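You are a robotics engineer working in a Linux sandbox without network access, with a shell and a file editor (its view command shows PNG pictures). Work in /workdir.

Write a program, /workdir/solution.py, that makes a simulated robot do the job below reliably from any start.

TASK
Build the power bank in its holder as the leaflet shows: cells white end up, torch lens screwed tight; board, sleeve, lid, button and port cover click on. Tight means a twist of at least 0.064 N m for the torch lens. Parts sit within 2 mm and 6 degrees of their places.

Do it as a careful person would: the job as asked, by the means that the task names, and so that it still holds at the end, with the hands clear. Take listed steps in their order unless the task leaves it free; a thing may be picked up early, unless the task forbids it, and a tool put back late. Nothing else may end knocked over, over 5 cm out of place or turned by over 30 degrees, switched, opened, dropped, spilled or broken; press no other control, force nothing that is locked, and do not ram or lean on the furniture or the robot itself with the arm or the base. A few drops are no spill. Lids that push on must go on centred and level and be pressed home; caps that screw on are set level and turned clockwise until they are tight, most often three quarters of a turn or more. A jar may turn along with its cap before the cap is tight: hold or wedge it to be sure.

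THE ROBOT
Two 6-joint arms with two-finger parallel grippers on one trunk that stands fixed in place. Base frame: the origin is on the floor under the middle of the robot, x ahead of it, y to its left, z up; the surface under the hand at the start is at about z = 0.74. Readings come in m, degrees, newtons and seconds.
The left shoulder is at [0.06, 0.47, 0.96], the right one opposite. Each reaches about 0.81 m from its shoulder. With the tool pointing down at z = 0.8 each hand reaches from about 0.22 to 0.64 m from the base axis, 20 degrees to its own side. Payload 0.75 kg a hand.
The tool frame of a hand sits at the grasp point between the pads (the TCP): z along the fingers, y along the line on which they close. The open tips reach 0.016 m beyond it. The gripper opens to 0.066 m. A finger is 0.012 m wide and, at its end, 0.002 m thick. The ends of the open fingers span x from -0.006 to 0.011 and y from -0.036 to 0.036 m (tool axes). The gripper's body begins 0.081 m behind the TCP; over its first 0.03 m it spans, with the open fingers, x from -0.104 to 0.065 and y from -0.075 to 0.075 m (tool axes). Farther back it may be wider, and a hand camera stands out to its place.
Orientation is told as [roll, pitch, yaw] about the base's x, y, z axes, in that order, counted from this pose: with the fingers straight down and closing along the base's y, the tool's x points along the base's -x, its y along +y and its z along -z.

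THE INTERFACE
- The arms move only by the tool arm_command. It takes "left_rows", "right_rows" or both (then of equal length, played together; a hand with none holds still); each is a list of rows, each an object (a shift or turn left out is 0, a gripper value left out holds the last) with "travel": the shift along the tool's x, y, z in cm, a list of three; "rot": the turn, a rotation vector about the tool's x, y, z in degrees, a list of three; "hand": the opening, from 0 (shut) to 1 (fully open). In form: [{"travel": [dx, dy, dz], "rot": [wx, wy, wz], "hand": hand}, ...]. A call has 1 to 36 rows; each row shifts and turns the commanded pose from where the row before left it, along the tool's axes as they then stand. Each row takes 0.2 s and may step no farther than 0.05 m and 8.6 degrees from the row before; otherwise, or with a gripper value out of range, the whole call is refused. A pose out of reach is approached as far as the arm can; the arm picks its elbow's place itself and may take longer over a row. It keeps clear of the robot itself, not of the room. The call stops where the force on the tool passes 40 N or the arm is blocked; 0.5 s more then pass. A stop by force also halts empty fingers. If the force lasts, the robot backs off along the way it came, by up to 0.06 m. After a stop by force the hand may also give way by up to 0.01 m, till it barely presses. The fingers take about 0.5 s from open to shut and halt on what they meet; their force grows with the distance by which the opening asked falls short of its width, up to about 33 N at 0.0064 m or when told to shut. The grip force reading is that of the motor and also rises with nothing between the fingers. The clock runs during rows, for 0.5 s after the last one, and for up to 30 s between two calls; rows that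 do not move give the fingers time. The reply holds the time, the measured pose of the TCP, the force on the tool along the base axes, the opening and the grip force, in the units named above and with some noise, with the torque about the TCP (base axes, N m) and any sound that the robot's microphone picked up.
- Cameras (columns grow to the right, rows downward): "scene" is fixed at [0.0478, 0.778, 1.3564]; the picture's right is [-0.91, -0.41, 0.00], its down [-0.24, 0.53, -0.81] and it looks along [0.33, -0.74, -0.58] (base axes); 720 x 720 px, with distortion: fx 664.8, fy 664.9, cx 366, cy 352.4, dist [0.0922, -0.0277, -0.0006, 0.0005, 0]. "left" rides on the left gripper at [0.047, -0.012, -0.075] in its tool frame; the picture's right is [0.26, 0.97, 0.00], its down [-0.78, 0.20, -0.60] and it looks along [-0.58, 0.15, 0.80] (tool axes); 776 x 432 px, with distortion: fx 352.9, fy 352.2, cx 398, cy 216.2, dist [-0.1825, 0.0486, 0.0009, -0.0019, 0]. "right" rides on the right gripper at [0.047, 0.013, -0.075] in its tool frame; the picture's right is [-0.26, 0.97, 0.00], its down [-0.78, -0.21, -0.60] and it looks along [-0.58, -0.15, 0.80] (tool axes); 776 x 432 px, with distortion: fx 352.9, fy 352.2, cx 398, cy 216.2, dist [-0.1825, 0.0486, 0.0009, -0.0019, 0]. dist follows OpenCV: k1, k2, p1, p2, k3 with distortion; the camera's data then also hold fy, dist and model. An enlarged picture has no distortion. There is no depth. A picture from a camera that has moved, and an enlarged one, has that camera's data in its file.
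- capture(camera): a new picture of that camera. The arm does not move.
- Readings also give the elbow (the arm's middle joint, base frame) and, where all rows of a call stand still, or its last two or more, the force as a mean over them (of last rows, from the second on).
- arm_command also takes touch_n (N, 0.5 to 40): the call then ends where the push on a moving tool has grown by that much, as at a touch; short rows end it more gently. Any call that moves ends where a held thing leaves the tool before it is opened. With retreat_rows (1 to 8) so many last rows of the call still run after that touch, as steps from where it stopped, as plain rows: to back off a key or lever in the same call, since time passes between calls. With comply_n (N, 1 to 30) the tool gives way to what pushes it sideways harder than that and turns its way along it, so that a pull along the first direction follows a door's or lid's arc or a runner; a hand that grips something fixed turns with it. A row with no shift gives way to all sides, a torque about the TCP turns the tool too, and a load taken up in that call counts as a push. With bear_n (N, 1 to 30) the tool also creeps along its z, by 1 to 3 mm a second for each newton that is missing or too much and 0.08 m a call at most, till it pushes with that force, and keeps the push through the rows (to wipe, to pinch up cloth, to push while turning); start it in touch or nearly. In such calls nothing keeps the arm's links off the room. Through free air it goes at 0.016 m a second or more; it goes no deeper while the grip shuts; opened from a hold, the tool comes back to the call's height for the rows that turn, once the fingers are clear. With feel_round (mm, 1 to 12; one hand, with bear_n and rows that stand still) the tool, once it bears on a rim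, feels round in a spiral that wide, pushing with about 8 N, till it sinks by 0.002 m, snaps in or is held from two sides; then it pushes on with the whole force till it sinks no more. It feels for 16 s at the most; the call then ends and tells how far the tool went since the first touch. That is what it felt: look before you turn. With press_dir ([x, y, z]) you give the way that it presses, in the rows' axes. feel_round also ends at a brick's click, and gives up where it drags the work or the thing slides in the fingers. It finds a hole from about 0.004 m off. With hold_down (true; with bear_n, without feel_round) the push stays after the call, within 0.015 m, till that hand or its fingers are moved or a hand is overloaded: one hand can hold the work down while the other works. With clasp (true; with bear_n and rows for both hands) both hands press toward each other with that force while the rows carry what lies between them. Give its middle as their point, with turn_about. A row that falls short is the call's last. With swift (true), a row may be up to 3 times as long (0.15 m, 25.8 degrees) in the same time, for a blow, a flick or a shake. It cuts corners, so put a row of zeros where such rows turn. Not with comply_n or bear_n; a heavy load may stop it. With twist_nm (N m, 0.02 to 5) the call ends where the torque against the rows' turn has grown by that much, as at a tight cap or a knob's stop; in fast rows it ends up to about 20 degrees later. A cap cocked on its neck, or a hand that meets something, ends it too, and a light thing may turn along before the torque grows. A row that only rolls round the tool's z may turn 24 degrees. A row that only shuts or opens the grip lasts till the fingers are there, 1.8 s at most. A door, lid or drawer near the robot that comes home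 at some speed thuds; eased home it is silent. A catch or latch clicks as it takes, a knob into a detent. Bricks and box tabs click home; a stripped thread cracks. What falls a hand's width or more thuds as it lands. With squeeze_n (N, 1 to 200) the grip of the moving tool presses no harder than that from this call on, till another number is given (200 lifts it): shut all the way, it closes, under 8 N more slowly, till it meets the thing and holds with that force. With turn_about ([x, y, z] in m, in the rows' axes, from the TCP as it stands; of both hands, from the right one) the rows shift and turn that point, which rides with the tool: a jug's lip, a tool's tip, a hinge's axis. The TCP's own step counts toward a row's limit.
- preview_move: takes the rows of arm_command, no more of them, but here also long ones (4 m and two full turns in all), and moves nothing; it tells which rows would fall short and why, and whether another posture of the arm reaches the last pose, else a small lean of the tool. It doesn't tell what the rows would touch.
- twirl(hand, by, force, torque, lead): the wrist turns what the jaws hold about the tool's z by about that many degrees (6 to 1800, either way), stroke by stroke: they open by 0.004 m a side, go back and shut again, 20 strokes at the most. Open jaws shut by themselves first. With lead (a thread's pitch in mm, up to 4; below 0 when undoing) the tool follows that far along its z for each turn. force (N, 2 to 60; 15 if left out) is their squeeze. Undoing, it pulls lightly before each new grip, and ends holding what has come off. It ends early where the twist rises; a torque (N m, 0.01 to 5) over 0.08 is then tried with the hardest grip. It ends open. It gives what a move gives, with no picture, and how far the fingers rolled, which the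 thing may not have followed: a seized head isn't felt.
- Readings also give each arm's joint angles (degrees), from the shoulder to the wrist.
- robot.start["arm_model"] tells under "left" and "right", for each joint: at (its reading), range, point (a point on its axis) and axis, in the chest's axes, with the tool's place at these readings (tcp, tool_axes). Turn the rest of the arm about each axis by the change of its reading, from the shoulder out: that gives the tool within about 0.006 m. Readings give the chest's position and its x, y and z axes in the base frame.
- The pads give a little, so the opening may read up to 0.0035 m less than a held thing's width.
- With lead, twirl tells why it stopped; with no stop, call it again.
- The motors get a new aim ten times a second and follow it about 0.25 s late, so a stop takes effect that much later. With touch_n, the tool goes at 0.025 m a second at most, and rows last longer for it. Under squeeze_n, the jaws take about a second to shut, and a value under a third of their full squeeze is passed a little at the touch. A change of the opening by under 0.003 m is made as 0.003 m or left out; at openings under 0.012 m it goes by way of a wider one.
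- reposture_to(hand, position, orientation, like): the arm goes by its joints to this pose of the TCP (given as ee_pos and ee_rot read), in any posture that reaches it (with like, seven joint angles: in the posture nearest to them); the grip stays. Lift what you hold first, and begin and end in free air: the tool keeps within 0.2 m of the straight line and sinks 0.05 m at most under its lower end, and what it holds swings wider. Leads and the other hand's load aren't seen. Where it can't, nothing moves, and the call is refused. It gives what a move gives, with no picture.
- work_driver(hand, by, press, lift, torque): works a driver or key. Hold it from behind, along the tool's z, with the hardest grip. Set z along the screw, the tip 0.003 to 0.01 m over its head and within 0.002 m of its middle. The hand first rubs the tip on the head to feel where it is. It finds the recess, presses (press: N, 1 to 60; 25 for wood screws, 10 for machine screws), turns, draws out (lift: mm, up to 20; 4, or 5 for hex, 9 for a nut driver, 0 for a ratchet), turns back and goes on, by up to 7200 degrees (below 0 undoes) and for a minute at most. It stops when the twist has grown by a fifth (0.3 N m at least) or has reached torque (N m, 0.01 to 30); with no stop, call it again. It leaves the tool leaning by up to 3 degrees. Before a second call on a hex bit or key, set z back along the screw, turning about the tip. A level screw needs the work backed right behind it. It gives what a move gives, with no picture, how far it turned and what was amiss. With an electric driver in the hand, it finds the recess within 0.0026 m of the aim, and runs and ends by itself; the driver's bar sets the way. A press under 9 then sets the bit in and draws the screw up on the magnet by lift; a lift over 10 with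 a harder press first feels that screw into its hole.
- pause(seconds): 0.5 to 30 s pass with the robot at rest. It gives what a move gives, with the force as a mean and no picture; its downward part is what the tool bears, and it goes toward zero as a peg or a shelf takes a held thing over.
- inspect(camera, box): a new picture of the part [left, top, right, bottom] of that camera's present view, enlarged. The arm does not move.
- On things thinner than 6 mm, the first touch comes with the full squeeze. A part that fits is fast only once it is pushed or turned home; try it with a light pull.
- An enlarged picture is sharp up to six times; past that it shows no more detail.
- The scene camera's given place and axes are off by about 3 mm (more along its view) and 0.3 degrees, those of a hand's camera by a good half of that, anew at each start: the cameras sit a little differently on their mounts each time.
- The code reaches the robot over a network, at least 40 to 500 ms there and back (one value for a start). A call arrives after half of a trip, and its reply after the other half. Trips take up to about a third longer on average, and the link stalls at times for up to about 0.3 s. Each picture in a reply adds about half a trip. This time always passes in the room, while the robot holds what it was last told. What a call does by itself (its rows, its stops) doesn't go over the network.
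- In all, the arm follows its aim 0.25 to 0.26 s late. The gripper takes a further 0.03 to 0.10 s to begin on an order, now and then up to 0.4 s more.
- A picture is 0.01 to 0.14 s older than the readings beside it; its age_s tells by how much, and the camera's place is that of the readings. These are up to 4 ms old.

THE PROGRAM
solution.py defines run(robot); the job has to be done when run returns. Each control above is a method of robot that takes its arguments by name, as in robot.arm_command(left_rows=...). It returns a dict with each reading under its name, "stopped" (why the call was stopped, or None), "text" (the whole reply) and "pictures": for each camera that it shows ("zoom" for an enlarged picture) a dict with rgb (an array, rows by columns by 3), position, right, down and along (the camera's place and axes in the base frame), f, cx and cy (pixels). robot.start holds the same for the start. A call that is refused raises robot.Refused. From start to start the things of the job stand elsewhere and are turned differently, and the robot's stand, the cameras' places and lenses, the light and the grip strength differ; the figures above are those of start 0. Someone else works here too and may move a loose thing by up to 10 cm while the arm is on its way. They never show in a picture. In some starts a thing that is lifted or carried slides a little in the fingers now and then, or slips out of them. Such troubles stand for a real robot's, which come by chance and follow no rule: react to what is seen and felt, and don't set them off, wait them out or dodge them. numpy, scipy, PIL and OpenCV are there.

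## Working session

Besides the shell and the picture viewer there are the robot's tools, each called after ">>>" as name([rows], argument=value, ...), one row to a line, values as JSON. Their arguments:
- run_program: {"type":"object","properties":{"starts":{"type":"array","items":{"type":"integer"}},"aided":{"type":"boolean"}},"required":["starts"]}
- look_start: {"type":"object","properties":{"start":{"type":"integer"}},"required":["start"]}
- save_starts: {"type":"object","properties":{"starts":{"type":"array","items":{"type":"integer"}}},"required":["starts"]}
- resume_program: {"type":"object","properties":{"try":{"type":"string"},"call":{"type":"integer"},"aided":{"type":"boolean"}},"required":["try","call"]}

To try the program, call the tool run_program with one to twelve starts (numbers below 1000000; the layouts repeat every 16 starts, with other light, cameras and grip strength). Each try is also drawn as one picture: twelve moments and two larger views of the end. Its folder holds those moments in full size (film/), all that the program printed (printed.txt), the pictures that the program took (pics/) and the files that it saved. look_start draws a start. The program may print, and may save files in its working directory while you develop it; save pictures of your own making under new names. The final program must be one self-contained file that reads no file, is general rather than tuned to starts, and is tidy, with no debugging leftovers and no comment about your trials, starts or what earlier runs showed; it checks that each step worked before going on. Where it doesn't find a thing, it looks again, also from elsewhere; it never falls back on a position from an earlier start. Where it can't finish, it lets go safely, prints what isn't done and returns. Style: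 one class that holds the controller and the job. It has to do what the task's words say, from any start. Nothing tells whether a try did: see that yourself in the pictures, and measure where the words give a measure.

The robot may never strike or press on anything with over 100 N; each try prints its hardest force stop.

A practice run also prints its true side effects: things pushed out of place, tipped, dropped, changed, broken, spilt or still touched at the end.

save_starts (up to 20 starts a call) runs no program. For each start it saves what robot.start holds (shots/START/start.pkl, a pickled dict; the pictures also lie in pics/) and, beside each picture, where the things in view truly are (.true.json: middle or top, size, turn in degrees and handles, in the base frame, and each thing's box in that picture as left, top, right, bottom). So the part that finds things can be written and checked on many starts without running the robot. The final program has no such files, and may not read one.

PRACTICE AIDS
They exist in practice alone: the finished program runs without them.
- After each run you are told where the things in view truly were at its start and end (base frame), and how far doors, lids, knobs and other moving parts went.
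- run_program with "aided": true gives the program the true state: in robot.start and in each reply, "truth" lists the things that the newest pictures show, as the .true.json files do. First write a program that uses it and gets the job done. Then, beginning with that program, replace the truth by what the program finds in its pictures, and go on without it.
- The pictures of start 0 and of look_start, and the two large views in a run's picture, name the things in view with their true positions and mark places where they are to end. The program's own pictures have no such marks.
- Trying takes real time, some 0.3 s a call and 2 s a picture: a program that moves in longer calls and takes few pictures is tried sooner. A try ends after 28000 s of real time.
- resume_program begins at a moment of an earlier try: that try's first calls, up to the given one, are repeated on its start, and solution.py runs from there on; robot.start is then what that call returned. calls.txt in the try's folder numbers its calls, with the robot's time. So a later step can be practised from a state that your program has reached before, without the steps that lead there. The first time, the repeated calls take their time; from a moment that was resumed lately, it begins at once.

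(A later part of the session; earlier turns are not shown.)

```bash
cd /workdir; cat dev/drop.py; cat dev/cap.py; cat dev/harness.py
```

```text
NAMES={'blue':'blue contact','deep':'deep cell','shallow':'shallow cell','red':'red ','board':'board','sleeve':'sleeve','lid':'bank lid','lens':'torch lens','cover':'port cover','button':'power button'}
class Exp(Traced):
    inject=None; truth={}
    def call(s,control,**kw):
        if s.inject and control=='arm_command':
            k=[x for x in kw if x.endswith('_rows')][0]; rows=kw[k]; i=min(s.inject[0],len(rows)-1); rows[i]['hand']=s.inject[1]; s.inject=None
        return super().call(control,**kw)
    def listen(s,reply):
        super().listen(reply); t=reply.get('truth')
        if t:
            for x in (t['things'] if isinstance(t,dict) else t): s.truth[x['name']]=x
    def true(s,kind):
        x=[v for k,v in s.truth.items() if NAMES[kind] in k and 'leaflet' not in k]
        return x[0] if x else None
    def record(s,kind,tag,guess):
        s.truth={}; s.checkpoint('round%d'%s.robot.n); n0=s.robot.n; views=s.look_round(middle_of(kind,guess)); x=s.true(kind)
        say(s.t(),'TRUE',tag,kind,n0,x and (x['centre'],x['yaw'],x['tilt'],x['foot_top_z']),'guess',fp(guess))
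        if x and x['tilt']>10 and kind in SMALL_PARTS+('blue',):
            arm=views[-1].arm; c=np.array(x['centre']); s.view_from(arm,s.in_reach(arm,s.vantage(arm,c+(-0.02,0,0.14),c,12*DEG)))
            v=s.picture(arm); p=project(v,c); r=45 if kind!='blue' else 150
            s.robot.inspect(camera=arm.name,box=[int(max(p[0]-r,0)),int(max(p[1]-r,0)),int(min(p[0]+r,775)),int(min(p[1]+r,431))])
        return views,x
    def mark(s,kind,x):
        if x: s.fixtures=s.fixtures+placed_solids(Record(shape=[block(KINDS[kind].size[0]+10,KINDS[kind].size[0]+10,0,(x['foot_top_z'][1]-TABLE)/MM,KINDS[kind].size[0]/2)],pose=flat_pose(*x['centre'][:2],TABLE)))
    def natural(s,kind,rng):
        part=s.all_of(kind)[0]; s.watched=[part]
        spots=[T for T in s.free_spots(part) if np.linalg.norm((T-part.pose)[:2,3])>0.07]
        carry=s.relay(part,[s.stances(a,part) for a in s.arms],spots)
        if not carry: return False
        s.pick(carry); arm=carry.arm; goal=s.in_reach(arm,shifted(carry.place,0.1*UP)); path=s.route(arm,goal)
        s.inject=(int(len(path)*rng.uniform(0.45,0.8)),min(1,(carry.grip.opening+0.004)/FULL_OPENING)); k=s.inject[0]
        guess=s.settled(changed(part,pose=path[min(k+1,len(path)-1)]@part.in_hand)) if False else path[min(k,len(path)-1)]@part.in_hand
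        s.detach(arm); s.remove(part); s.follow(arm,path)
        guess=flat_pose(*guess[:2,3],TABLE,yaw_of(guess)); views,x=s.record(kind,'natural',guess)
        if x and x['tilt']<10 and s.discover(views,kind,guess): return True
        s.mark(kind,x); return False
    def forced(s,kind,tilts,tips):
        part=s.all_of(kind)[0]; s.watched=[part]
        carry=s.relay(part,[s.stances(a,part) for a in s.arms],[T for t in tilts for T in s.turned_spots(part,t)])
        if not carry: say('NO FORCED',kind); return False
        say(s.t(),'PLAN forced',kind,carry.arm.name,np.arccos(-carry.grip.pose[2,2])/DEG,fp(carry.task.offset))
        if tips: carry.task=changed(RECIPES['tip'],base=None,offset=carry.task.offset)
        s.pick(carry)
        try: s.place(carry)
        except RuntimeError as e: say('  ',e); s.free_hands()
        s.remove(part); guess=carry.task.offset
        views,x=s.record(kind,'forced',flat_pose(*middle_of(kind,guess)[:2],TABLE,yaw_of(guess)))
        if not tips: s.add_thing(kind,guess,DROPS[0]); return True
        s.mark(kind,x)
    def build(s):
        s.take_stock(); seed=int(abs(s.robot.start['left_ee_pos'][0])*1e4); rng=np.random.default_rng(seed)
        big=[['sleeve','lid','deep'],['shallow','red','board','blue']][int(s.all_of('holder')[0].pose[0,3]>0.48)]
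        for kind in ['cover','lens','button']+big:
            try:
                if s.missing(kind): continue
                if all(s.natural(kind,rng) for _ in range(2 if kind in SMALL_PARTS+('sleeve',) else 1)):
                    L,W,H=np.array(KINDS[kind].size)*MM
                    if kind=='sleeve': s.forced(kind,[resting(kind,rot_x(np.pi/2))],False)
                    elif H>0.4*L: s.forced(kind,[resting(kind,rot_y(np.pi/2))],False) and s.forced(kind,[resting(kind,rot_x(np.pi))],False)
                    else: s.forced(kind,[pose(rot_y(TIPPED),(L/2,0,0.012))@pose(None,(-L/2,0,0))@resting(kind,rot_x(np.pi))],True)
            except (RuntimeError,LookupError,s.robot.Refused) as e: say('TROUBLE',kind,e); s.free_hands()
def run(robot):
    s=Exp(Proxy(robot))
    try: s.build()
    except Exception: say(traceback.format_exc()); _print('FAILED at',s.t())
    say(s.t(),'END cpu %.0f'%cpu())
CAP[0]=1300
CAP[0]=2300

import pickle,time,os,json,traceback
np.set_printoptions(suppress=True,precision=2,linewidth=200)
U6=np.r_[[1000]*3,[1/DEG]*3]
LOG=[None]
def say(*a):
    if LOG[0] is None: LOG[0]=open('log.txt','w')
    LOG[0].write(' '.join(map(str,a))+'\n'); LOG[0].flush()
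_print=print
def print(*a):
    say('PRINT',*a); _print(*a)
    if 'Giving' in a[0] and ('index' in a[0] or "'" not in a[0][:0] and not any(w in a[0] for w in('nowhere','fitted. Not'))): say(traceback.format_exc())
def fmt(v): return '['+' '.join('%.1f'%x for x in v)+']'
def fp(T):
    if tilt_of(T)>0.4: return fmt(T[:3,3]*1000)+' axis '+str(T[:3,2])
    return fmt(np.r_[T[:3,3]*1000,rotation_vector(T[:3,:3]@rot_z(-yaw_of(T)))[:2]/DEG,yaw_of(T)/DEG])
CAP=[1e9]
class Proxy:
    def __init__(s,robot,n=0): s.r=robot; s.start=robot.start; s.n=n; s.Refused=robot.Refused; s.tape=open('tape.pkl','wb'); s.keep('start',{},robot.start)
    def keep(s,name,kw,r):
        r=dict(r); r['pictures']={k:{a:b for a,b in p.items() if a!='rgb'} for k,p in r.get('pictures',{}).items()}
        pickle.dump((s.n,name,kw,r),s.tape); s.tape.flush()
    def __getattr__(s,name):
        def call(**kw):
            try: r=getattr(s.r,name)(**kw)
            except s.Refused as e: say('   ! refused',name,e); raise
            s.n+=1; s.keep(name,kw,r)
            if r.get('t',0)>CAP[0]: raise TimeoutError('cap')
            extra=[l[:110] for l in r.get('text','').split('\n') if l and not l.startswith(('left_','right_','chest','t:','left joints','right joints','stops so far'))]
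            if extra and name not in('capture','inspect'): say('   !',s.n,extra)
            return r
        return call
def cpu(): return time.process_time()
class Traced(Builder):
    def t(s): return '%d %.0fs'%(s.robot.n,s.reply['t'])
    def look(s,arm,*a,**k):
        v=super().look(arm,*a,**k)
        if s.things: say(s.t(),'look',arm.name[0],' '.join('%s%s:%d/%.2f/%.0f'%(t.kind,'' if t.seen.good else '?',t.seen.count,t.seen.share,t.seen.surprise) for t in s.things if t.seen and (t is arm.held or any(t is w for w in s.watched) or t.seen.count>25 and (not t.seen.good or t.seen.surprise>15))),'hand'+fmt(difference(inverse(arm.held.in_hand),arm.held.in_hand0)*U6) if arm.held else '')
        s.snap(arm,v); return v
    def snap(s,arm,v):
        with open('views.pkl','ab') as f: pickle.dump((s.robot.n,arm.name,v.pose,s.reply[arm.name+'_width'],nudged(arm.mount,arm.error[MOUNT]),[(t.kind,t.pose,t.seen and t.seen.good,t is arm.held) for t in s.things]),f)
    def attach(s,arm,part,*a):
        super().attach(arm,part,*a); part.in_hand0=inverse(part.in_hand); say(s.t(),'attach',part.kind,'width %.1f'%(s.reply[arm.name+'_width']*1000),s.reply[arm.name+'_gripper_force'])
    def steer(s,arm,goal,slack,point=TIP_MIDDLE,*a,**k):
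        s.watch=(goal,point); s.misses=[]
        try: r=super().steer(arm,goal,slack,point,*a,**k)
        finally: s.watch=None
        say(s.t(),'steer',len(s.misses),' '.join(s.misses[-2:])); return r
    def correct(s,arm,miss,point):
        if s.watch: s.misses.append(fmt(miss*U6))
        super().correct(arm,miss,point)
    watch=None; carry=None; pushing=None
    def send(s,arm,*a,**k):
        r=super().send(arm,*a,**k); s.trace(arm); return r
    def trace(s,arm):
        if s.pushing is not None: say('    p',s.robot.n,fmt((apply(s.tool(arm),s.pushing[0])-s.pushing[1])*1000),'F',fmt(s.reply[arm.name+'_ft_force']))
        elif s.watch is None and s.carry is not None and arm.held is s.carry.part:
            D=inverse(s.canted(s.carry.task))@arm.held.pose
            if D[2,3]<s.carry.task.top+0.002 and np.hypot(*D[:2,3])<0.01: say('    f',s.robot.n,fp(D),'F',fmt(s.reply[arm.name+'_ft_force']))
    def push(s,arm,task,force,point,*a):
        s.pushing=(point,apply(s.tool(arm),point)); say('   push',force)
        try: super().push(arm,task,force,point,*a)
        finally: s.pushing=None
    def plan(s,part,task):
        c0=cpu(); c=s.carry=super().plan(part,task)
        if not c: say(s.t(),'PLAN',part.kind,fp(part.pose),'NONE cpu %.1f'%(cpu()-c0)); s.checkpoint('none%d'%s.robot.n); return c
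        say(s.t(),'PLAN',c.part.kind,fp(c.part.pose),c.arm.name,'direct%s'%('/%.0f'%(c.task.cant/DEG) if c.task.cant else '') if c.task.base else 'relay '+fp(c.task.offset),'cost %.1f lean %.0f at'%(c.cost,c.grip.lean/DEG),fmt(apply(c.grip.pose,c.grip.pad)*1000),'cpu %.1f'%(cpu()-c0)); return c
    def early_fetch(s):
        c=super().early_fetch()
        if c: say(s.t(),'EARLY PLAN',c.part.kind,fp(c.part.pose),c.arm.name,fp(c.task.offset),'cost %.1f lean %.0f'%(c.cost,c.grip.lean/DEG))
        return c
    def place(s,carry):
        s.carry=carry; part=carry.part; super().place(carry); say(s.t(),'REL',part.kind,fp(inverse(s.goal(carry.task))@part.pose),s.snapped*'snapped')
    def secure(s,part,task):
        n=s.robot.n; r=super().secure(part,task)
        if s.robot.n>n or r and task.force: say(s.t(),'SEC',part.kind,r,fp(inverse(s.goal(task))@part.pose))
        return r
    def drag(s,part,spot,by):
        say(s.t(),'DRAG',part.kind,fp(part.pose),fmt(spot*1000),fmt(by*1000)); super().drag(part,spot,by); say(s.t(),'  now',fp(part.pose))
    def stroke(s,arm,task):
        r=super().stroke(arm,task); say(s.t(),'stroke %.0f'%(r[0]/DEG),r[1],s.reply[arm.name+'_torque']); return r
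    def survey(s,*a,**k):
        r=super().survey(*a,**k); say(s.t(),'SURVEY',' '.join('%s%s'%(t.kind,(t.pose[:2,3]*1000).round().astype(int)) for t in s.things),'MISSING',[k for k in SIGNS if s.missing(k)]); return r
    def search_round(s,kind,near):
        s.checkpoint('round%d'%s.robot.n); say(s.t(),'ROUND',kind,fp(near[0])); c0=cpu(); r=super().search_round(kind,near); say(s.t(),'FOUND' if r else 'NOT FOUND',fp(s.things[-1].pose) if r else '','cpu %.0f'%(cpu()-c0)); return r
    def discover_fallen(s,views,near):
        r=super().discover_fallen(views,near)
        if r:
            c=s.things[-1]; say('  ends',[[None if (w:=whiteness(v,e,s.solids([c]))) is None else round(float(w),2) for v in views] for e in (c.pose,c.pose@UPENDED)])
        return r
    def install(s,kind,*a):
        s.checkpoint(kind); return super().install(kind,*a)
    def absent_cells(s):
        r=super().absent_cells(); say(s.t(),'AUDIT absent',len(r)); return r
    def checkpoint(s,name):
        d={k:v for k,v in s.__dict__.items() if k not in('robot','reply')}
        pickle.dump((s.robot.n,d,{k:v for k,v in s.reply.items() if k!='pictures'}),open('ck_%s.pkl'%name,'wb'))
    def report(s):
        for a in s.arms: say(a.name,'err',fmt(a.error[JOINTS]/DEG),fmt(a.error[BASE]*U6),fmt(a.error[DRIFT]*U6),fmt(a.error[MOUNT]*U6))
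def run(robot):
    s=Traced(Proxy(robot))
    try: s.build()
    except Exception: say(traceback.format_exc()); _print('FAILED at',s.t())
    s.checkpoint('end'); s.report(); say(s.t(),'END cpu %.0f'%cpu())
```

```bash
cd /workdir; cat src/a_geom.py src/b_shapes.py
```

```text
"""Builds the power bank in its holder, steering both arms by what their cameras see."""
import re
from contextlib import suppress
from functools import cache
from types import SimpleNamespace as Record

import cv2
import numpy as np
from scipy.ndimage import map_coordinates, uniform_filter

MM = 0.001
DEG = np.pi / 180
HANDS = ("left", "right")
DOWN = np.diag([-1.0, 1.0, -1.0])
UP = np.array([0.0, 0.0, 1.0])


def changed(record, **fields):
    return Record(**vars(record) | fields)


# ---------------------------------------------------------------- poses

def rotation(vector):
    return cv2.Rodrigues(np.asarray(vector, float))[0]


def rotation_vector(R):
    half = 0.5 * np.array([R[2, 1] - R[1, 2], R[0, 2] - R[2, 0], R[1, 0] - R[0, 1]])
    sine, cosine = np.linalg.norm(half), (np.trace(R) - 1) / 2
    if sine < 1e-6:
        return half if cosine > 0 else cv2.Rodrigues(np.ascontiguousarray(R))[0].ravel()
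    return half * np.arctan2(sine, cosine) / sine


def rot_x(a):
    c, s = np.cos(a), np.sin(a)
    return np.array([[1, 0, 0], [0, c, -s], [0, s, c]])


def rot_y(a):
    c, s = np.cos(a), np.sin(a)
    return np.array([[c, 0, s], [0, 1, 0], [-s, 0, c]])


def rot_z(a):
    c, s = np.cos(a), np.sin(a)
    return np.array([[c, -s, 0], [s, c, 0], [0, 0, 1]])


def pose(R=None, p=(0, 0, 0)):
    T = np.eye(4)
    if R is not None:
        T[:3, :3] = R
    T[:3, 3] = p
    return T


def flat_pose(x, y, z, yaw=0.0):
    return pose(rot_z(yaw), (x, y, z))


def inverse(T):
    return pose(T[:3, :3].T, -T[:3, :3].T @ T[:3, 3])


def apply(T, points):
    return np.asarray(points) @ T[:3, :3].T + T[:3, 3]


def shifted(T, by):
    return pose(T[:3, :3], T[:3, 3] + by)


def nudged(T, twist):
    """T shifted by twist[:3] and turned about its own origin by twist[3:], both in the outer axes."""
    return pose(rotation(twist[3:]) @ T[:3, :3], T[:3, 3] + twist[:3])


def difference(A, B):
    """The twist that nudges B to A."""
    return np.r_[A[:3, 3] - B[:3, 3], rotation_vector(A[:3, :3] @ B[:3, :3].T)]


def lever(origin, point):
    """Turns a twist about one point into the same motion told about another."""
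    L = np.eye(6)
    L[:3, 3:] = -skew(point - origin)
    return L


def turned_axes(T):
    """Turns a twist in T's axes into one in the outer axes."""
    return np.kron(np.eye(2), T[:3, :3])


def spread_of(shift, turn):
    """The covariance of a twist from its standard deviations in mm and degrees."""
    return np.diag(np.r_[np.broadcast_to(shift, 3) * MM, np.broadcast_to(turn, 3) * DEG] ** 2)


def yaw_of(T):
    return np.arctan2(T[1, 0], T[0, 0])


def tilt_of(T):
    return np.arccos(np.clip(T[2, 2], -1, 1))


def wrap(angle, period=2 * np.pi):
    return (angle + period / 2) % period - period / 2


def unit(v):
    v = np.asarray(v, float)
    return v / np.maximum(np.linalg.norm(v, axis=-1, keepdims=True), 1e-12)


def skew(v):
    return np.array([[0, -v[2], v[1]], [v[2], 0, -v[0]], [-v[1], v[0], 0]])


def orthonormal(R):
    u, _, vt = np.linalg.svd(R)
    return u @ vt


def between(A, B, step, turn):
    """Poses on the straight way from A to B, A left out."""
    d = difference(B, A)
    n = int(max(1, np.ceil(np.linalg.norm(d[:3]) / step), np.ceil(np.linalg.norm(d[3:]) / turn)))
    return [nudged(A, d * k / n) for k in range(1, n + 1)]


# ---------------------------------------------------------------- kinematics

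UPPER_ARM = np.array([0.05955, 0.0, 0.30])
FOREARM = 0.30
WRIST = 0.19974
LONGEST = 0.603
JOINT_LOW = np.array([-175, -104, 2, -175, -105, -175]) * DEG
JOINT_HIGH = np.array([175, 70, 178, 175, 126, 175]) * DEG


def forward(shoulder, q):
    """The tool's pose, and the axis of each joint with a point on it."""
    R1 = rot_z(q[0])
    R2 = R1 @ rot_y(q[1])
    R3 = R2 @ rot_y(q[2])
    R4 = R3 @ rot_z(q[3])
    R5 = R4 @ rot_y(q[4])
    elbow = shoulder + R2 @ UPPER_ARM
    wrist = elbow + FOREARM * R3[:, 2]
    axes = np.array([UP, R1[:, 1], R1[:, 1], R3[:, 2], R4[:, 1], R5[:, 2]])
    points = np.array([shoulder, shoulder, elbow, wrist, wrist, wrist])
    return pose(R5 @ rot_z(q[5]), wrist + WRIST * R5[:, 2]), axes, points


def jacobian(shoulder, q, at=None):
    """How a point that rides with the tool (the TCP if none is given) shifts and turns with each joint."""
    T, axes, points = forward(shoulder, q)
    return np.vstack([np.cross(axes, (T[:3, 3] if at is None else at) - points).T, axes.T])


def spare_reach(shoulder, wrist):
    """How much farther out the wrist could go at its height before the elbow is straight or the shoulder at its stop."""
    w = wrist - shoulder
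    out, _, up = rot_y(JOINT_HIGH[1] - 0.7 * DEG) @ UPPER_ARM
    straight = np.sqrt(np.maximum(LONGEST ** 2 - w[..., 2] ** 2, 0.01))
    stopped = out + np.sqrt(np.maximum(FOREARM ** 2 - np.minimum(w[..., 2] - up, 0) ** 2, 0))
    return np.minimum(straight, stopped) - np.hypot(w[..., 0], w[..., 1])


def wrist_of(T):
    return T[..., :3, 3] - WRIST * T[..., :3, 2]


def drawn_in(shoulder, T, spare=0.0):
    """T shifted level toward the shoulder till so much reach is to spare."""
    return shifted(T, unit((wrist_of(T) - shoulder) * (1, 1, 0)) * min(spare_reach(shoulder, wrist_of(T)) - spare, 0))


def joints_for(shoulder, T):
    """The elbow-up joint angles for a tool pose; for one out of reach, those of the stretched arm."""
    w = wrist_of(T) - shoulder
    upper, offset = np.linalg.norm(UPPER_ARM), np.arctan2(UPPER_ARM[0], UPPER_ARM[2])
    bend = np.arccos(np.clip((w @ w - upper ** 2 - FOREARM ** 2) / (2 * upper * FOREARM), -1, 1))
    lean = np.arctan2(np.hypot(w[0], w[1]), w[2]) - np.arctan2(FOREARM * np.sin(bend), upper + FOREARM * np.cos(bend))
    waist = np.arctan2(w[1], w[0])
    R = (rot_z(waist) @ rot_y(lean + bend)).T @ T[:3, :3]
    return np.array([waist, lean - offset, bend + offset, np.arctan2(R[1, 2], R[0, 2]),
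                     np.arccos(np.clip(R[2, 2], -1, 1)), np.arctan2(R[2, 1], -R[2, 0])])


def read_pose(reply, hand):
    roll, pitch, yaw = np.array(reply[hand + "_ee_rot"]) * DEG
    return pose(rot_z(yaw) @ rot_y(pitch) @ rot_x(roll) @ DOWN, reply[hand + "_ee_pos"])


def read_angles(T):
    """A tool's orientation as the robot tells it."""
    R = T[:3, :3] @ DOWN
    return (np.array([np.arctan2(R[2, 1], R[2, 2]), -np.arcsin(R[2, 0]), yaw_of(R)]) / DEG).tolist()


def camera_pose(picture):
    return pose(orthonormal(np.array([picture["right"], picture["down"], picture["along"]], float).T), picture["position"])


# ---------------------------------------------------------------- shapes
# A shape is a list of pieces, in mm, with its origin under its middle and x along its length.
# An edge carries a tint: weights of log R, G, B that give more on its inner side than on its outer,
# or just something else if the tint is EITHER.

BRIGHT, DARK = (0.33, 0.34, 0.33), (-0.33, -0.34, -0.33)
RED, UNRED = (1, -1, 0), (-1, 1, 0)
PALE, UNPALE = (0, 0, 1), (0, 0, -1)
METAL, BLACK = (1, 0, 0), (-1, 0, 0)
BLUE, GREEN, YELLOW, NAVY = (-1, 0, 1), (-1, 1, 0), (0.5, 0.5, -1), (-0.8, -0.3, 0.4)
EITHER = (0.25, 0.5, 0.25)


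def oblong(length, width, corner=0.0, at=(0, 0), step=2.0):
    """Points and outward normals along the straight sides of a rectangle."""
    points, normals = [], []
    for normal, offset, span in (((1, 0), length, width), ((-1, 0), length, width),
                                 ((0, 1), width, length), ((0, -1), width, length)):
        half = span / 2 - corner - 0.8
        along = np.linspace(-half, half, max(2, int(round(span / step - 0.1))))
        points.append(np.array(normal) * offset / 2 + np.outer(along, normal[::-1]) + at)
        normals.append(np.tile(normal, (len(along), 1)))
    return np.vstack(points), np.vstack(normals).astype(float)


def circles(diameter, places=((0, 0),), count=20, gap=0.0):
    """Points and outward normals round circles, leaving out what lies within gap of their x axis."""
    angle = (np.arange(count) + 0.5) * 2 * np.pi / count
    normals = np.c_[np.cos(angle), np.sin(angle)]
    normals = normals[np.abs(normals[:, 1]) >= gap]
    return np.vstack([normals * diameter / 2 + p for p in places]), np.tile(normals, (len(places), 1))


def raised(xy, z):
    return np.c_[xy, np.full(len(xy), float(z))]


def top_edge(loop, z, outline, crease=None):
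    """The edge of a top face: outline where the side face is hidden, crease where it shows."""
    side = raised(loop[1], 0)
    return Record(kind="edge", point=raised(loop[0], z) * MM, out=side, face=np.tile(UP, (len(side), 1)),
                  other=side, tints=(outline, crease))


def hole_edge(loop, z, near, far):
    """The edge of an opening in a top face: near where its wall is hidden, far where the wall shows."""
    edge = top_edge(loop, z, near, far)
    edge.other = -edge.out
    return edge


def marking(loop, z, tint):
    return top_edge(loop, z, tint, tint)


def foot_edge(loop, z, tint):
    side = raised(loop[1], 0)
    down = np.tile(-UP, (len(side), 1))
    return Record(kind="edge", point=raised(loop[0], z) * MM, out=down, face=side, other=down, tints=(tint, None))


def turned_in(loop):
    return loop[0], -loop[1]


def flanks(diameter, low, high, tint, places=((0, 0),), step=2.0):
    """The outline of upright cylinders, which depends on the view."""
    heights = np.linspace(low, high, max(2, int(round((high - low) / step - 0.1))))
    return Record(kind="flank", axis=np.array([(x, y, z) for x, y in places for z in heights]) * MM,
                  radius=diameter / 2 * MM, tints=(tint, None))


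def corners(length, width, corner=0.0):
    return [(sx * (length / 2 - corner), sy * (width / 2 - corner)) for sx, sy in ((1, 1), (-1, 1), (-1, -1), (1, -1))]


def prism(normals, offsets, low, high, at):
    normals = np.vstack([raised(normals, 0), UP, -UP])
    return Record(kind="solid", normals=normals, offsets=(np.r_[offsets, high, -low] + normals[:, :2] @ at) * MM)


def block(length, width, low, high, corner=0.0, at=(0, 0)):
    angle = np.arange(8) * np.pi / 4
    normals = np.c_[np.cos(angle), np.sin(angle)]
    return prism(normals, np.abs(normals) @ (length / 2 - corner, width / 2 - corner) + corner, low, high, at)


def walls(length, width, low, high, thick, corner=0.0):
    return ([block(length - corner, thick, low, high, at=(0, side * (width - thick) / 2)) for side in (1, -1)]
            + [block(thick, width - corner, low, high, at=(side * (length - thick) / 2, 0)) for side in (1, -1)])


def drum(diameter, low, high, at=(0, 0)):
    angle = np.arange(16) * np.pi / 8
    return prism(np.c_[np.cos(angle), np.sin(angle)], np.full(16, 0.49 * diameter), low, high, at)


def flanged_rim(rim, high, flange, low, tint):
    """The outline of a rim on a slightly wider flange: whichever of the two sticks out."""
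    upper, lower = top_edge(rim, high, tint), top_edge(flange, low, tint)
    slope = np.arctan2(flange[0][0, 0] - rim[0][0, 0], high - low)
    upper.other, lower.face = (edge.out * np.cos(slope) + UP * np.sin(slope) for edge in (upper, lower))
    return [upper, lower]


HOLES = [(21.0 * i, 21.0 * j) for j in (0.5, -0.5) for i in range(-2, 3)]
SCREWS = corners(144, 74)
POSTS = [(34, 0), (-34, 0)]
BOSS = [(-38, 0)]
PORTS = [(28, 0), (42, 0)]
BARE_HOLDER = [top_edge(circles(5.7, SCREWS, 12), 6.85, BLUE), foot_edge(circles(5.7, SCREWS, 12), 6.2, BLUE),
               block(91, 68, 0, 8), block(132, 40, 0, 8)]
TRAY = [*flanged_rim(oblong(110.9, 47.8, 2), 17.45, oblong(114.4, 51.4, 3), 12, DARK),
        hole_edge(oblong(108, 45, 1), 17.45, None, DARK), *walls(110.9, 47.8, 5, 17.45, 1.5)]
SHAPES = {
    "holder": BARE_HOLDER + TRAY,
    "tray": TRAY,
    "rack": [
        top_edge(oblong(184.4, 76.2, step=4), 17, BLUE, BRIGHT), foot_edge(oblong(184.4, 76.2, step=4), 0, BLUE),
        marking(circles(19, [(36 * i, 19 * j) for i in range(-2, 3) for j in (1, -1)], 10), 17, DARK), block(184.4, 76.2, 0, 17)],
    "blue": [
        top_edge(oblong(106.1, 43.1), 1.3, BLUE), foot_edge(oblong(106.1, 43.1), 0, BLUE),
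        marking(circles(11.9, HOLES, gap=0.55), 1.85, METAL), block(106.1, 43.1, 0, 1.3)],
    "deep": [
        top_edge(oblong(107, 44), 24, RED, BRIGHT), foot_edge(oblong(107, 44), 0, RED), marking(circles(18.9, HOLES), 24, DARK),
        flanks(0.1, 2, 22, RED, corners(107, 44)), block(107, 44, 0, 24)],
    "cell": [
        flanks(17.8, 3, 62, GREEN), foot_edge(circles(17.8), 0.5, GREEN), marking(circles(14.5), 64.6, METAL),
        top_edge(circles(17.7), 64.3, GREEN), drum(17.8, 0, 64.6)],
    "shallow": [
        marking(circles(12.8, HOLES), 9.3, DARK), foot_edge(oblong(106.8, 43.9), 0, BLUE), top_edge(oblong(105.8, 43.4, 2), 11.3, BLUE),
        block(106.8, 43.9, 0, 9.3), *walls(105.8, 43.4, 0, 11.3, 2.2)],
    "red": [
        top_edge(oblong(99.9, 37.9), 1.6, RED), foot_edge(oblong(99.9, 37.9), 0, RED), marking(circles(5, HOLES, 10), 1.75, UNRED),
        top_edge(oblong(23.3, 11.4), 9.8, BLACK), foot_edge(oblong(23.3, 11.4), 1.6, BLACK), top_edge(circles(5.7, POSTS, 12), 9.8, UNRED),
        block(99.9, 37.9, 0, 1.6), block(23.3, 11.4, 0, 9.8), *[drum(5.7, 0, 9.8, at) for at in POSTS]],
    "board": [
        top_edge(oblong(96, 38, 2), 5.7, GREEN), foot_edge(oblong(96, 38, 2), 4.1, GREEN),
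        top_edge(circles(13.8, BOSS), 10, RED), marking(circles(5.1, BOSS, 14), 10.9, YELLOW),
        top_edge(oblong(17.3, 11.6, at=(7, 0)), 11.3, RED), foot_edge(oblong(17.3, 11.6, at=(7, 0)), 5.7, RED),
        *[top_edge(oblong(5.6, 13, at=at), 14, RED) for at in PORTS], *[block(5.6, 13, 5, 14, at=at) for at in PORTS],
        block(96, 38, 4.1, 5.7, 2), block(17.3, 11.6, 5, 11.3, at=(7, 0)), drum(13.8, 5, 10, BOSS[0]), block(6, 6, 5, 10, at=(-12, 0))],
    "sleeve": [
        top_edge(oblong(114.4, 51.4, 3), 81.8, BLUE, PALE), marking(oblong(111, 48, 2), 81.8, UNPALE),
        foot_edge(oblong(114.4, 51.4, 3), 0, BLUE), foot_edge(turned_in(oblong(111, 48, 2)), 0, NAVY),
        flanks(6, 3, 79, BLUE, corners(114.4, 51.4, 3)), *walls(114.4, 51.4, 0, 81.8, 1.6, 3)],
    "lid": [
        top_edge(oblong(114.3, 51.4, 3), 16, DARK, BRIGHT), foot_edge(oblong(114.3, 51.4, 3), 3.1, DARK),
        top_edge(circles(18, BOSS, 24), 22, BRIGHT), marking(circles(5.9, BOSS, 16), 22.1, YELLOW),
        top_edge(circles(13.6, [(-12, 0)]), 16, DARK), top_edge(oblong(24.7, 16.7, at=(35, 0)), 16, DARK),
        block(114.3, 51.4, 3.1, 16, 3), drum(18, 0, 22, BOSS[0])],
    "lens": [marking(circles(20.3, count=32), 12, EITHER), top_edge(circles(27.1, count=40), 12, PALE, PALE), drum(27.1, 0, 12)],
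    "cover": [
        top_edge(oblong(28.05, 20.2, 1, step=1), 8.3, PALE), foot_edge(oblong(28.05, 20.2, 1, step=1), 5.2, PALE),
        block(28.05, 20.2, 5.2, 8.3, 1)],
    "button": [
        top_edge(circles(12.8, count=32), 8.5, RED), foot_edge(circles(12.8, count=32), 0, RED), flanks(12.8, 1, 8, RED, step=1),
        drum(12.8, 0, 9)],
}
```

```bash
cd /workdir; cat src/c_vision.py src/e_find.py
```

```text
# ---------------------------------------------------------------- fitting shapes to pictures

EDGE_NOISE, EDGE_BLOAT = 0.7, 0.25
WIDE_SEARCH = 0.008


def make_view(picture, screens):
    """A picture with the solids (camera axes) that block its sight."""
    rgb = np.ascontiguousarray(picture["rgb"], np.uint8)
    return Record(rgb=rgb, f=np.array([picture["f"], picture.get("fy", picture["f"])]),
                  centre=np.array([picture["cx"], picture["cy"]]), dist=np.array(picture.get("dist", np.zeros(5)), float),
                  size=np.array(rgb.shape[1::-1]), pose=None, screens=screens, tones=None)


def to_pixels(view, local):
    """Pixels of points in the camera's axes; those outside the lens's field land far outside the picture."""
    xy = local[..., :2] / np.maximum(local[..., 2:], 1e-4)
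    x, y = xy[..., 0], xy[..., 1]
    k1, k2, p1, p2, k3 = view.dist
    r = np.minimum(x * x + y * y, 3.0)
    gain = 1 + r * (k1 + r * (k2 + r * k3))
    bent = np.stack([x * gain + 2 * p1 * x * y + p2 * (r + 2 * x * x), y * gain + p1 * (r + 2 * y * y) + 2 * p2 * x * y], -1)
    return np.clip(bent * view.f + view.centre, -9999, 9999)


def to_rays(view, pixels):
    """The directions of pixels in the camera's axes."""
    rays = np.concatenate([(pixels - view.centre) / view.f, np.ones(pixels.shape[:-1] + (1,))], -1)
    for _ in range(12):
        rays[..., :2] += (pixels - to_pixels(view, rays)) / view.f
    return unit(rays)


def project(view, points):
    return to_pixels(view, apply(inverse(view.pose), points))


def in_picture(view, pixels, border=2):
    return ((pixels >= border) & (pixels <= view.size - 1 - border)).all(-1)


def sample(image, pixels):
    flat = pixels.reshape(-1, 2).astype(np.float32)
    columns = 512
    grid = np.zeros((-(-len(flat) // columns) * columns or columns, 2), np.float32)
    grid[:len(flat)] = flat
    out = cv2.remap(image, grid.reshape(-1, columns, 2), None, cv2.INTER_LINEAR, borderMode=cv2.BORDER_REPLICATE)
    return out.reshape(len(grid), -1)[:len(flat)].reshape(pixels.shape[:-1] + image.shape[2:])


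def placed_solids(body, grow=0.0):
    R, p = body.pose[:3, :3], body.pose[:3, 3]
    return [(s.normals @ R.T, s.offsets + grow + s.normals @ R.T @ p) for s in body.shape if s.kind == "solid"]


def clearance(points, solids):
    """About how far the nearest point stays from the solids; below 0 where one is inside."""
    return min([(points @ normals.T - offsets).max(1).min() for normals, offsets in solids], default=1.0)


def blocked(points, eye, solids):
    """Whether the line from each point to the eye passes through one of the convex solids."""
    hidden = np.zeros(len(points), bool)
    for normals, offsets in solids:
        start, end = points @ normals.T - offsets, normals @ eye - offsets
        near = ~((start > 0) & (end > 0)).any(1) & ~hidden
        if near.any():
            start = start[near]
            with np.errstate(divide="ignore", invalid="ignore"):
                t = start / (start - end)
            hidden[near] = np.where(start > 0, t, 0).max(1) < np.where(end > 0, t, 1).min(1)
    return hidden


def out_of_sight(view, points, solids):
    return blocked(points, view.pose[:3, 3], solids) | blocked(apply(inverse(view.pose), points), np.zeros(3), view.screens)


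def outline(view, body):
    """The points of a body's edges that show, with their pixels, outward directions and tints.

    The body's others are the solids that may hide it, and its green ones those against which a green edge can't be told.
    """
    eye = apply(inverse(body.pose), view.pose[:3, 3])
    found = []
    for number, piece in enumerate(body.shape):
        if piece.kind == "edge":
            sight = unit(eye - piece.point)
            facing, other = (sight * piece.face).sum(1) > 0.04, (sight * piece.other).sum(1) > 0
            behind = ((sight * piece.face).sum(1) < -0.04) & other & (piece.tints[0] != piece.tints[1])
            for shows, out, tint in zip((facing & ~other, facing & other, behind), (piece.out, piece.out, piece.face), piece.tints * 2):
                if tint is not None and len(rows := np.flatnonzero(shows)):
                    found.append((piece.point[rows], out[rows], np.cross(piece.face[rows], piece.out[rows]), tint, number, rows))
        elif piece.kind == "flank":
            toward = raised((eye - piece.axis)[:, :2], 0)
            cosine = np.minimum(piece.radius / np.linalg.norm(toward, axis=1, keepdims=True), 1)
            for sign in (1, -1):
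                out = unit(toward) * cosine + sign * np.cross(UP, unit(toward)) * np.sqrt(1 - cosine ** 2)
                rows = np.flatnonzero((cosine[:, 0] < 0.8) & ((out * np.sign(piece.axis))[:, :2] > -0.05).all(1))
                if len(rows):
                    found.append(((piece.axis + piece.radius * out)[rows], out[rows], np.tile(UP, (len(rows), 1)), piece.tints[0], number, rows))
    if not found:
        return None
    local, out, along = (np.vstack([f[k] for f in found]) for k in range(3))
    tint = np.vstack([np.tile(f[3], (len(f[0]), 1)) for f in found]).astype(np.float32)
    piece = np.concatenate([np.full(len(f[0]), f[4]) for f in found])
    row = np.concatenate([f[5] for f in found])
    points = apply(body.pose, local)
    pixels = project(view, points)
    keep = ~blocked(points, view.pose[:3, 3], placed_solids(body, -0.2 * MM))
    whole = keep.sum()
    keep &= in_picture(view, pixels, 4)
    keep[keep] = ~out_of_sight(view, points[keep], body.others)
    green = keep & (tint == GREEN).all(1)
    keep[green] = ~blocked(2 * points[green] - view.pose[:3, 3], view.pose[:3, 3], body.green)
    if not keep.any():
        return None
    local, out, along, pixels = local[keep], out[keep], along[keep], pixels[keep]
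    tangent = unit(project(view, apply(body.pose, local + 1e-5 * along)) - pixels)
    normal = np.c_[-tangent[:, 1], tangent[:, 0]]
    normal *= np.sign((normal * (project(view, apply(body.pose, local + 1e-5 * out)) - pixels)).sum(1))[:, None]
    return Record(local=local, pixels=pixels, normal=normal, tint=tint[keep], piece=piece[keep], row=row[keep], out=out, whole=whole)


def find_edges(view, edges, reach):
    """How far along its normal each edge truly lies, in pixels, and how sure that is (0 to 1)."""
    steps = np.arange(-np.ceil(reach) - 2, np.ceil(reach) + 2.1, 0.5)
    tangent = np.c_[-edges.normal[:, 1], edges.normal[:, 0]]
    line = edges.pixels[:, None] + steps[:, None] * edges.normal[:, None]
    profile = sum(sample(view.rgb, line + k * tangent[:, None]).astype(np.float32) for k in (-1, 0, 1)) / 3
    level = (np.log(profile + 12) * edges.tint[:, None]).sum(-1)
    drop = level[:, :-4] - level[:, 4:]
    drop = np.where((edges.tint == EITHER).all(1, keepdims=True), np.abs(drop), drop)
    peak = (drop[:, 1:-1] >= drop[:, :-2]) & (drop[:, 1:-1] > drop[:, 2:])
    merit = np.where(peak, np.sqrt(np.clip(drop[:, 1:-1], 0, 0.6)), 0) * np.exp(-0.5 * (steps[3:-3] / (0.7 * reach)) ** 2)
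    rows = np.arange(len(profile))
    best = merit.argmax(1) + 1
    change = profile[:, :-4] - profile[:, 4:]
    slope = (change * change[rows, best][:, None]).sum(-1)
    around = np.clip(best[:, None] + np.arange(-1, 2), 1, slope.shape[1] - 2)
    top = around[rows, slope[rows[:, None], around].argmax(1)]
    a, b, c = (slope[rows, top + k] for k in (-1, 0, 1))
    offset = steps[top + 2] + 0.5 * np.clip(0.5 * (c - a) / np.maximum(2 * b - a - c, 1e-6), -1, 1)
    return offset, np.clip((drop[rows, best] - 0.03) / 0.07, 0, 1) * (merit.max(1) > 0)


def edge_motion(view, points, normal):
    """How each edge moves along its normal, in pixels, as its point shifts along the outer axes."""
    pixels = project(view, points)
    return np.stack([((project(view, points + 1e-6 * e) - pixels) * normal).sum(1) * 1e6 for e in np.eye(3)], 1)


def fit(view, body, expected, spread, reaches=(5, 3, 2)):
    """Moves a body from where it stands till its edges lie on those in the picture.

    Gives its pose and covariance, how many edge points are in sight and the share of them that was found.
    """
    body = changed(body)
    firmness = np.linalg.inv(spread)
    for reach in reaches:
        edges = outline(view, body)
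        if edges is None:
            return Record(pose=expected, twist=np.zeros(6), surprise=0.0, spread=spread, count=0, whole=1, share=0.0)
        offset, sure = find_edges(view, edges, reach)
        goal = (edges.pixels * edges.normal).sum(1) + offset
        groups = (edges.piece[:, None] == np.unique(edges.piece)).astype(float)
        bloat = np.zeros(groups.shape[1])
        for scale in (0.6 * reach, 0.4 * reach, 0.3 * reach):
            points = apply(body.pose, edges.local)
            miss = goal - (project(view, points) * edges.normal).sum(1)
            motion = edge_motion(view, points, edges.normal)
            J = np.c_[motion, np.cross(points - body.pose[:3, 3], motion)]
            for _ in range(2):
                left = miss - groups @ bloat
                weight = sure / (1 + (left / scale) ** 2) ** 2 / EDGE_NOISE ** 2
                hold = weight @ groups + 1 / EDGE_BLOAT ** 2
                bloat = (weight * miss) @ groups / hold
            shared = (J * weight[:, None]).T @ groups
            H = (J * weight[:, None]).T @ J - (shared / hold) @ shared.T + firmness
            pull = J.T @ (weight * miss) - shared @ bloat + firmness @ difference(expected, body.pose)
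            body.pose = nudged(body.pose, np.linalg.solve(H, pull))
    twist = difference(body.pose, expected)
    return Record(pose=body.pose, twist=twist, surprise=twist @ firmness @ twist, spread=np.linalg.inv(H), count=len(left),
                  whole=edges.whole, share=((sure > 0.3) & (np.abs(left) < 1.0)).mean())


def shift_scores(view, edges, radius):
    """How well the edges lie on the picture's for each shift of up to radius pixels."""
    pixels = np.round(edges.pixels).astype(int)
    low, high = np.maximum(pixels.min(0) - radius - 5, 0), pixels.max(0) + radius + 6
    logs = np.log(view.rgb[low[1]:high[1], low[0]:high[0]] + np.float32(12))
    score = np.zeros((2 * radius + 1, 2 * radius + 1), np.float32)
    for tint in np.unique(edges.tint, axis=0):
        level = cv2.GaussianBlur(cv2.transform(logs, tint[None]), (0, 0), 0.8)
        dx, dy = cv2.Sobel(level, cv2.CV_32F, 1, 0) / 8, cv2.Sobel(level, cv2.CV_32F, 0, 1) / 8
        soft = np.sqrt(dx ** 2 + dy ** 2 + 0.04 ** 2)
        slope = cv2.copyMakeBorder(cv2.GaussianBlur(cv2.merge([dx / soft, dy / soft]), (0, 0), 1.5), *[radius] * 4, cv2.BORDER_CONSTANT, value=0)
        rows = (edges.tint == tint).all(1)
        for (u, v), normal in zip(pixels[rows] - low, edges.normal[rows].astype(np.float32)):
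            rise = slope[v:v + 2 * radius + 1, u:u + 2 * radius + 1] @ normal
            score += np.abs(rise) if tuple(tint) == EITHER else -rise
    return score / (len(pixels) + 5)


def rough_fits(view, body, spread):
    """The few poses, within the given spread, at which the body's edges lie about on those in the picture."""
    variances, axes = np.linalg.eigh(spread[3:, 3:])
    turn, along = np.sqrt(variances[2]), spread[:, 3:] @ axes[:, 2]
    steps = int(2.2 * turn / (4 * DEG))
    rest = spread - np.outer(along, along) / (turn ** 2 + (2 * DEG) ** 2)
    peaks = []
    for angle in np.arange(-steps, steps + 1) * 4 * DEG:
        guess = changed(body, pose=nudged(body.pose, along / turn ** 2 * angle))
        edges = outline(view, guess)
        if edges is None:
            continue
        middle = apply(guess.pose, edges.local.mean(0))
        J = edge_motion(view, np.array([middle, middle]), np.eye(2)) @ lever(guess.pose[:3, 3], middle)[:3]
        scatter = J @ rest @ J.T + np.eye(2)
        radius = int(min(3.5 * np.sqrt(np.linalg.eigvalsh(scatter)[1]), 90))
        if radius < 6 and not steps:
            break
        shifts = np.stack(np.meshgrid(*[np.arange(-radius, radius + 1.0)] * 2), -1)
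        surprise = (shifts @ np.linalg.inv(scatter) * shifts).sum(-1) + (angle / turn) ** 2
        score = shift_scores(view, edges, radius) * np.exp(-0.02 * surprise)
        for _ in range(3 if np.trace(spread[:3, :3]) > WIDE_SEARCH ** 2 else 1):
            shift = shifts.reshape(-1, 2)[score.argmax()]
            peaks.append((score.max(), nudged(guess.pose, rest @ J.T @ np.linalg.solve(scatter, shift))))
            score[np.linalg.norm(shifts - shift, axis=-1) < 8] = -1
    poses = []
    for score, T in sorted(peaks, key=lambda peak: -peak[0]):
        if score > 0.65 * max(peak[0] for peak in peaks) and all(np.linalg.norm((T - P)[:3, 3]) > WIDE_SEARCH for P in poses):
            poses.append(T)
    return poses[:3] or [body.pose]


# ---------------------------------------------------------------- the gripper

TIP = 0.016
TIP_MIDDLE = np.array([0.0025, 0.0, TIP])
TIP_HALF_WIDTH = 0.0055
FULL_OPENING = 0.066


def finger_solids(opening, grow=1.5 * MM):
    """Each finger as two convex solids in the tool's axes."""
    solids = []
    for sign in (1, -1):
        for planes in (
                [((0, 0, 1), (0, 0, TIP)), ((0, 0, -1), (0, 0, -0.081)),
                 ((0, -1, -0.07), (0, 1.0 * MM, TIP)), ((0, 1, 0.45), (0, 1.2 * MM, TIP)), ((0, 1, 0), (0, 0.026, 0)),
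                 ((1, 0, 0.30), (0.008, 0, TIP)), ((-1, 0, 0.30), (-0.003, 0, TIP))],
                [((0, 0, 1), (0, 0, -0.038)), ((0, 0, -1), (0, 0, -0.081)), ((0, -1, 0), (0, 0.009, 0)),
                 ((0, 1, 0), (0, 0.026, 0)), ((1, 0, 0), (0.032, 0, 0)), ((1, 0, 0.9), (0.024, 0, -0.038)),
                 ((-1, 0, 0), (-0.030, 0, 0))]):
            normals = unit([n for n, _ in planes]) * (1, sign, 1)
            points = (np.array([p for _, p in planes]) + (0, opening / 2, 0)) * (1, sign, 1)
            solids.append((normals, (normals * points).sum(1) + grow))
    return solids


def finger_screens(opening, mount):
    return [(n @ mount[:3, :3], d - n @ mount[:3, 3]) for n, d in finger_solids(opening)]


def finger_points(opening):
    points = []
    for back in (0, 0.004, 0.009, 0.015, 0.023, 0.032, 0.043, 0.055, 0.07, 0.085):
        half, thick = min(TIP_HALF_WIDTH + 0.29 * back + 0.008 * (back > 0.06), 0.031), min(0.002 + 0.42 * back, 0.026)
        points += [(TIP_MIDDLE[0] + x * half, side * (opening / 2 + y), TIP - back)
                   for x in (-1, 0, 1) for y in (0, thick) for side in (1, -1)]
    return np.array(points)


def grid_points(xs, ys, zs):
    return np.stack(np.meshgrid(xs, ys, zs), -1).reshape(-1, 3) * MM


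BODY_CORNERS = np.array([(0.068, 0, -0.07, 1), (-0.104, 0, -0.102, 1)])
BODY_POINTS = np.vstack([
    grid_points((-25, 0, 25), np.linspace(-76, 76, 11), (-81, -112)),
    grid_points((36, 52, 68), (-30, -15, 0, 15, 30), (-70, -88, -106)),
    grid_points((-50, -68, -86, -104), (-24, -8, 8, 24), (-102,)),
    grid_points((-115,), (-24, -8, 8, 24), (-125, -150, -175)),
    grid_points((-45, 45), (-40, 0, 40), (-130, -165, -200, -240))])


# ---------------------------------------------------------------- finding things by colour

TABLE = 0.74
PLAN_STEP = 0.002
PLAN = np.stack(np.meshgrid(np.arange(0.12, 0.86, PLAN_STEP), np.arange(-0.64, 0.64, PLAN_STEP), indexing="ij"), -1)

# Log brightness, red over green and green over blue, against the table's wood, with their tolerances.
COLOURS = {
    "wood": ((-0.1, 0.0, 0.0), (0.3, 0.055, 0.075)),
    "blue": ((-0.3, -0.53, -0.78), (0.35, 0.12, 0.14)),
    "red": ((-0.3, 0.73, -0.25), (0.4, 0.2, 0.16)),
    "orange": ((-0.4, 0.36, 0.35), (0.7, 0.14, 0.22)),
    "green": ((-0.5, -0.82, -0.08), (0.45, 0.2, 0.12)),
    "white": ((0.55, -0.24, -0.35), (0.2, 0.08, 0.08)),
    "pale": ((0.25, -0.23, -0.31), (0.25, 0.07, 0.08)),
    "grey": ((0.0, -0.28, -0.45), (0.25, 0.07, 0.09)),
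    "navy": ((-1.1, -0.42, -0.65), (0.5, 0.17, 0.17)),
    "black": ((-1.1, -0.25, -0.41), (0.4, 0.1, 0.11)),
}


def wood_colour(views):
    """The log colour of the table, which fills most of the upper part of these pictures."""
    level = np.log(np.vstack([view.rgb[:140:3, ::3].reshape(-1, 3) for view in views]) + 8.0)
    wood = np.log([158, 125, 84])
    for width in (0.2, 0.1, 0.06):
        hue = np.diff(level - wood, axis=1)
        near = (np.abs(hue) < width).all(1) & (np.abs((level - wood).mean(1)) < 0.6)
        if near.any():
            wood = np.median(level[near], axis=0)
    return wood


def colour_match(view, colour):
    """For each pixel that the fingers leave free, how well it has the colour (0 to 1)."""
    if view.tones is None:
        coarse = np.stack(np.meshgrid(np.arange(2, view.size[0], 4.0), np.arange(2, view.size[1], 4.0)), -1)
        hidden = blocked(to_rays(view, coarse).reshape(-1, 3), np.zeros(3), view.screens).reshape(coarse.shape[:2])
        level = np.log(cv2.GaussianBlur(view.rgb.astype(np.float32), (0, 0), 0.7) + 8) - view.wood
        tones = np.dstack([level.mean(-1), -np.diff(level, axis=-1)])
        tones[cv2.resize(hidden.astype(np.uint8), tuple(map(int, view.size))) > 0] = 2
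        view.tones = np.clip(np.round(tones * 64) + 128, 0, 255).astype(np.uint8)
    centre, tolerance = COLOURS[colour]
    table = ((((np.arange(256)[:, None] - 128) / 64 - centre) / tolerance) ** 2).astype(np.float32)
    distance = cv2.transform(cv2.LUT(view.tones, table[None]), np.ones((1, 3), np.float32))
    return 1 / (1 + (distance / 5) ** 2)


def from_above(view, colour, height):
    """The colour's match over the plan of the table, for what lies at a height above it."""
    coarse = PLAN[1::5, 1::5] + PLAN_STEP
    pixels = project(view, np.dstack([coarse, np.full(coarse.shape[:2], TABLE + height)])).astype(np.float32)
    pixels = cv2.resize(pixels, (5 * pixels.shape[1], 5 * pixels.shape[0]))[:PLAN.shape[0], :PLAN.shape[1]]
    return cv2.remap(colour_match(view, colour), pixels, None, cv2.INTER_LINEAR, borderMode=cv2.BORDER_CONSTANT, borderValue=0)


def stencil(length, width, yaw, sign):
    """Weights over the plan's grid that count for an oblong (a disc where both sizes are equal) and against its surroundings."""
    radius = int(np.hypot(length + 12, width + 12) * MM / PLAN_STEP / 2) + 1
    steps = np.arange(-radius, radius + 1) * PLAN_STEP / MM
    xy = np.stack(np.meshgrid(steps, steps, indexing="ij"), -1) @ rot_z(yaw)[:2, :2]
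    outside = np.linalg.norm(xy, axis=-1) - length / 2 if length == width else (np.abs(xy) - (length / 2, width / 2)).max(-1)

    def within(distance):
        return np.clip(0.5 - distance * MM / PLAN_STEP, 0, 1)

    body = within(outside) - sign.hollow * within(outside + 4)
    against = [within(outside - 6) - within(outside)]
    if sign.dots:
        against.append(within(np.linalg.norm(xy[:, :, None] - HOLES, axis=-1).min(-1) - sign.dots / 2))
        body -= against[-1]
    return (body / body.sum() - sum(0.6 * part / part.sum() for part in against)).astype(np.float32)


def patches(view, sign, most):
    """The places and turns at which a picture best shows a sign."""
    layers = [from_above(view, colour, height * MM) for colour, height, _, _ in sign.patches]
    rows, columns = np.nonzero(layers[0] > 0.5)
    if len(rows) < 5:
        return []
    box = np.s_[max(rows.min() - 40, 0):rows.max() + 40, max(columns.min() - 40, 0):columns.max() + 40]
    yaws = [0.0] if all(length == width for _, _, length, width in sign.patches) else np.arange(0, np.pi, 10 * DEG)
    scores = np.array([np.mean([cv2.filter2D(layer[box], -1, stencil(length, width, yaw, sign), borderType=cv2.BORDER_CONSTANT)
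                                for layer, (_, _, length, width) in zip(layers, sign.patches)], axis=0) for yaw in yaws])
    best, found = scores.max(0), []
    while len(found) < most and best.max() > 0.25:
        at = np.unravel_index(best.argmax(), best.shape)
        found.append(Record(score=best[at], place=PLAN[box][at], yaw=yaws[scores[(slice(None),) + at].argmax()]))
        best[np.linalg.norm(PLAN[box] - found[-1].place, axis=-1) < 0.75 * sign.patches[0][3] * MM] = 0
    return found


def sign(*patches, foot=0.0, rise=1.5, tilt=1.0, hollow=False, dots=0):
    """How a thing shows from above: (colour, height, length, width) of its patches, and how it may stand, in mm and degrees."""
    return Record(patches=patches, hollow=hollow, dots=dots, foot=TABLE + foot * MM, spread=spread_of((30, 30, rise), (tilt, tilt, 8)))


SIGNS = {
    "deep": sign(("orange", 24, 107, 44), ("orange", 0, 107, 44)),
    "blue": sign(("blue", 12, 106, 43), foot=11, rise=5),
    "red": sign(("red", 12, 100, 38), foot=11, rise=5),
    "holder": sign(("black", 14, 111, 48), rise=0.1, tilt=0.1),
    "shallow": sign(("white", 10, 107, 44), dots=10),
    "rack": sign(("pale", 17, 184, 76), rise=0.3, tilt=0.3),
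    "sleeve": sign(("navy", 79, 114, 51), ("navy", 4, 114, 51), hollow=True),
    "lid": sign(("black", 13, 114, 51)),
    "board": sign(("green", 9, 96, 38), foot=3, rise=4, tilt=3),
    "cell": sign(("white", 67, 14, 14), ("green", 45, 18, 18), ("green", 28, 18, 18), foot=2, rise=2.5, tilt=0.7),
    "lens": sign(("white", 12, 22, 22)),
    "button": sign(("red", 7, 13, 13)),
    "cover": sign(("grey", 8, 28, 20)),
}

ROOM_STEP = 0.003
ROOM = np.stack(np.meshgrid(*[np.arange(-40, 41)] * 2, np.arange(1, 40), indexing="ij"), -1) * ROOM_STEP
UPENDED = pose(rot_y(np.pi), (0, 0, 0.0646))


def pointing(axes):
    """Rotations that turn z into the given directions and keep y level."""
    level = unit(np.cross(UP, axes) + (0, 1e-9, 0))
    return np.stack([np.cross(level, axes), level, axes], -1)


def best_rod(volume):
    """The score, middle and direction of the cell that best fills what scores high in a volume over the ROOM's grid."""
    random = np.random.default_rng(0)
    inside = np.vstack([raised(np.vstack([circles(12, count=6)[0], (0, 0)]), z) for z in np.linspace(-28, 28, 9)]) * MM
    smooth = uniform_filter(volume, 4)
    middles = ROOM.reshape(-1, 3)[np.argsort(-smooth.ravel())[:600]]
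    axes = np.zeros_like(middles)
    for shift, turn in zip(np.geomspace(0.005, 0.0005, 10), np.r_[1, np.geomspace(0.3, 0.015, 9)]):
        picks = random.integers(len(middles), size=3000)
        middles, axes = middles[picks] + shift * random.normal(size=(3000, 3)), unit(axes[picks] + turn * random.normal(size=(3000, 3)))
        points = middles[:, None] + np.einsum("hij,pj->hpi", pointing(axes), inside)
        scores = map_coordinates(volume, np.moveaxis(points - ROOM[0, 0, 0], -1, 0) / ROOM_STEP, order=1, cval=-1).mean(1)
        best = np.argsort(-scores)[:60]
        middles, axes = middles[best], axes[best]
    return scores.max(), middles[0], axes[0]


def whiteness(view, where, others):
    """How much a picture shows the top of a cell as its white end; None if it doesn't show it."""
    ring = apply(where, raised(circles(11, count=12)[0], KINDS["cell"].size[2] + 0.5) * MM)
    pixels = project(view, ring)
    if unit(view.pose[:3, 3] - ring[0]) @ where[:3, 2] < 0.3 or not in_picture(view, pixels).all() or out_of_sight(view, ring, others).any():
        return None
    return np.median((np.log(sample(view.rgb, pixels) + 8.0) - view.wood).mean(1))
```

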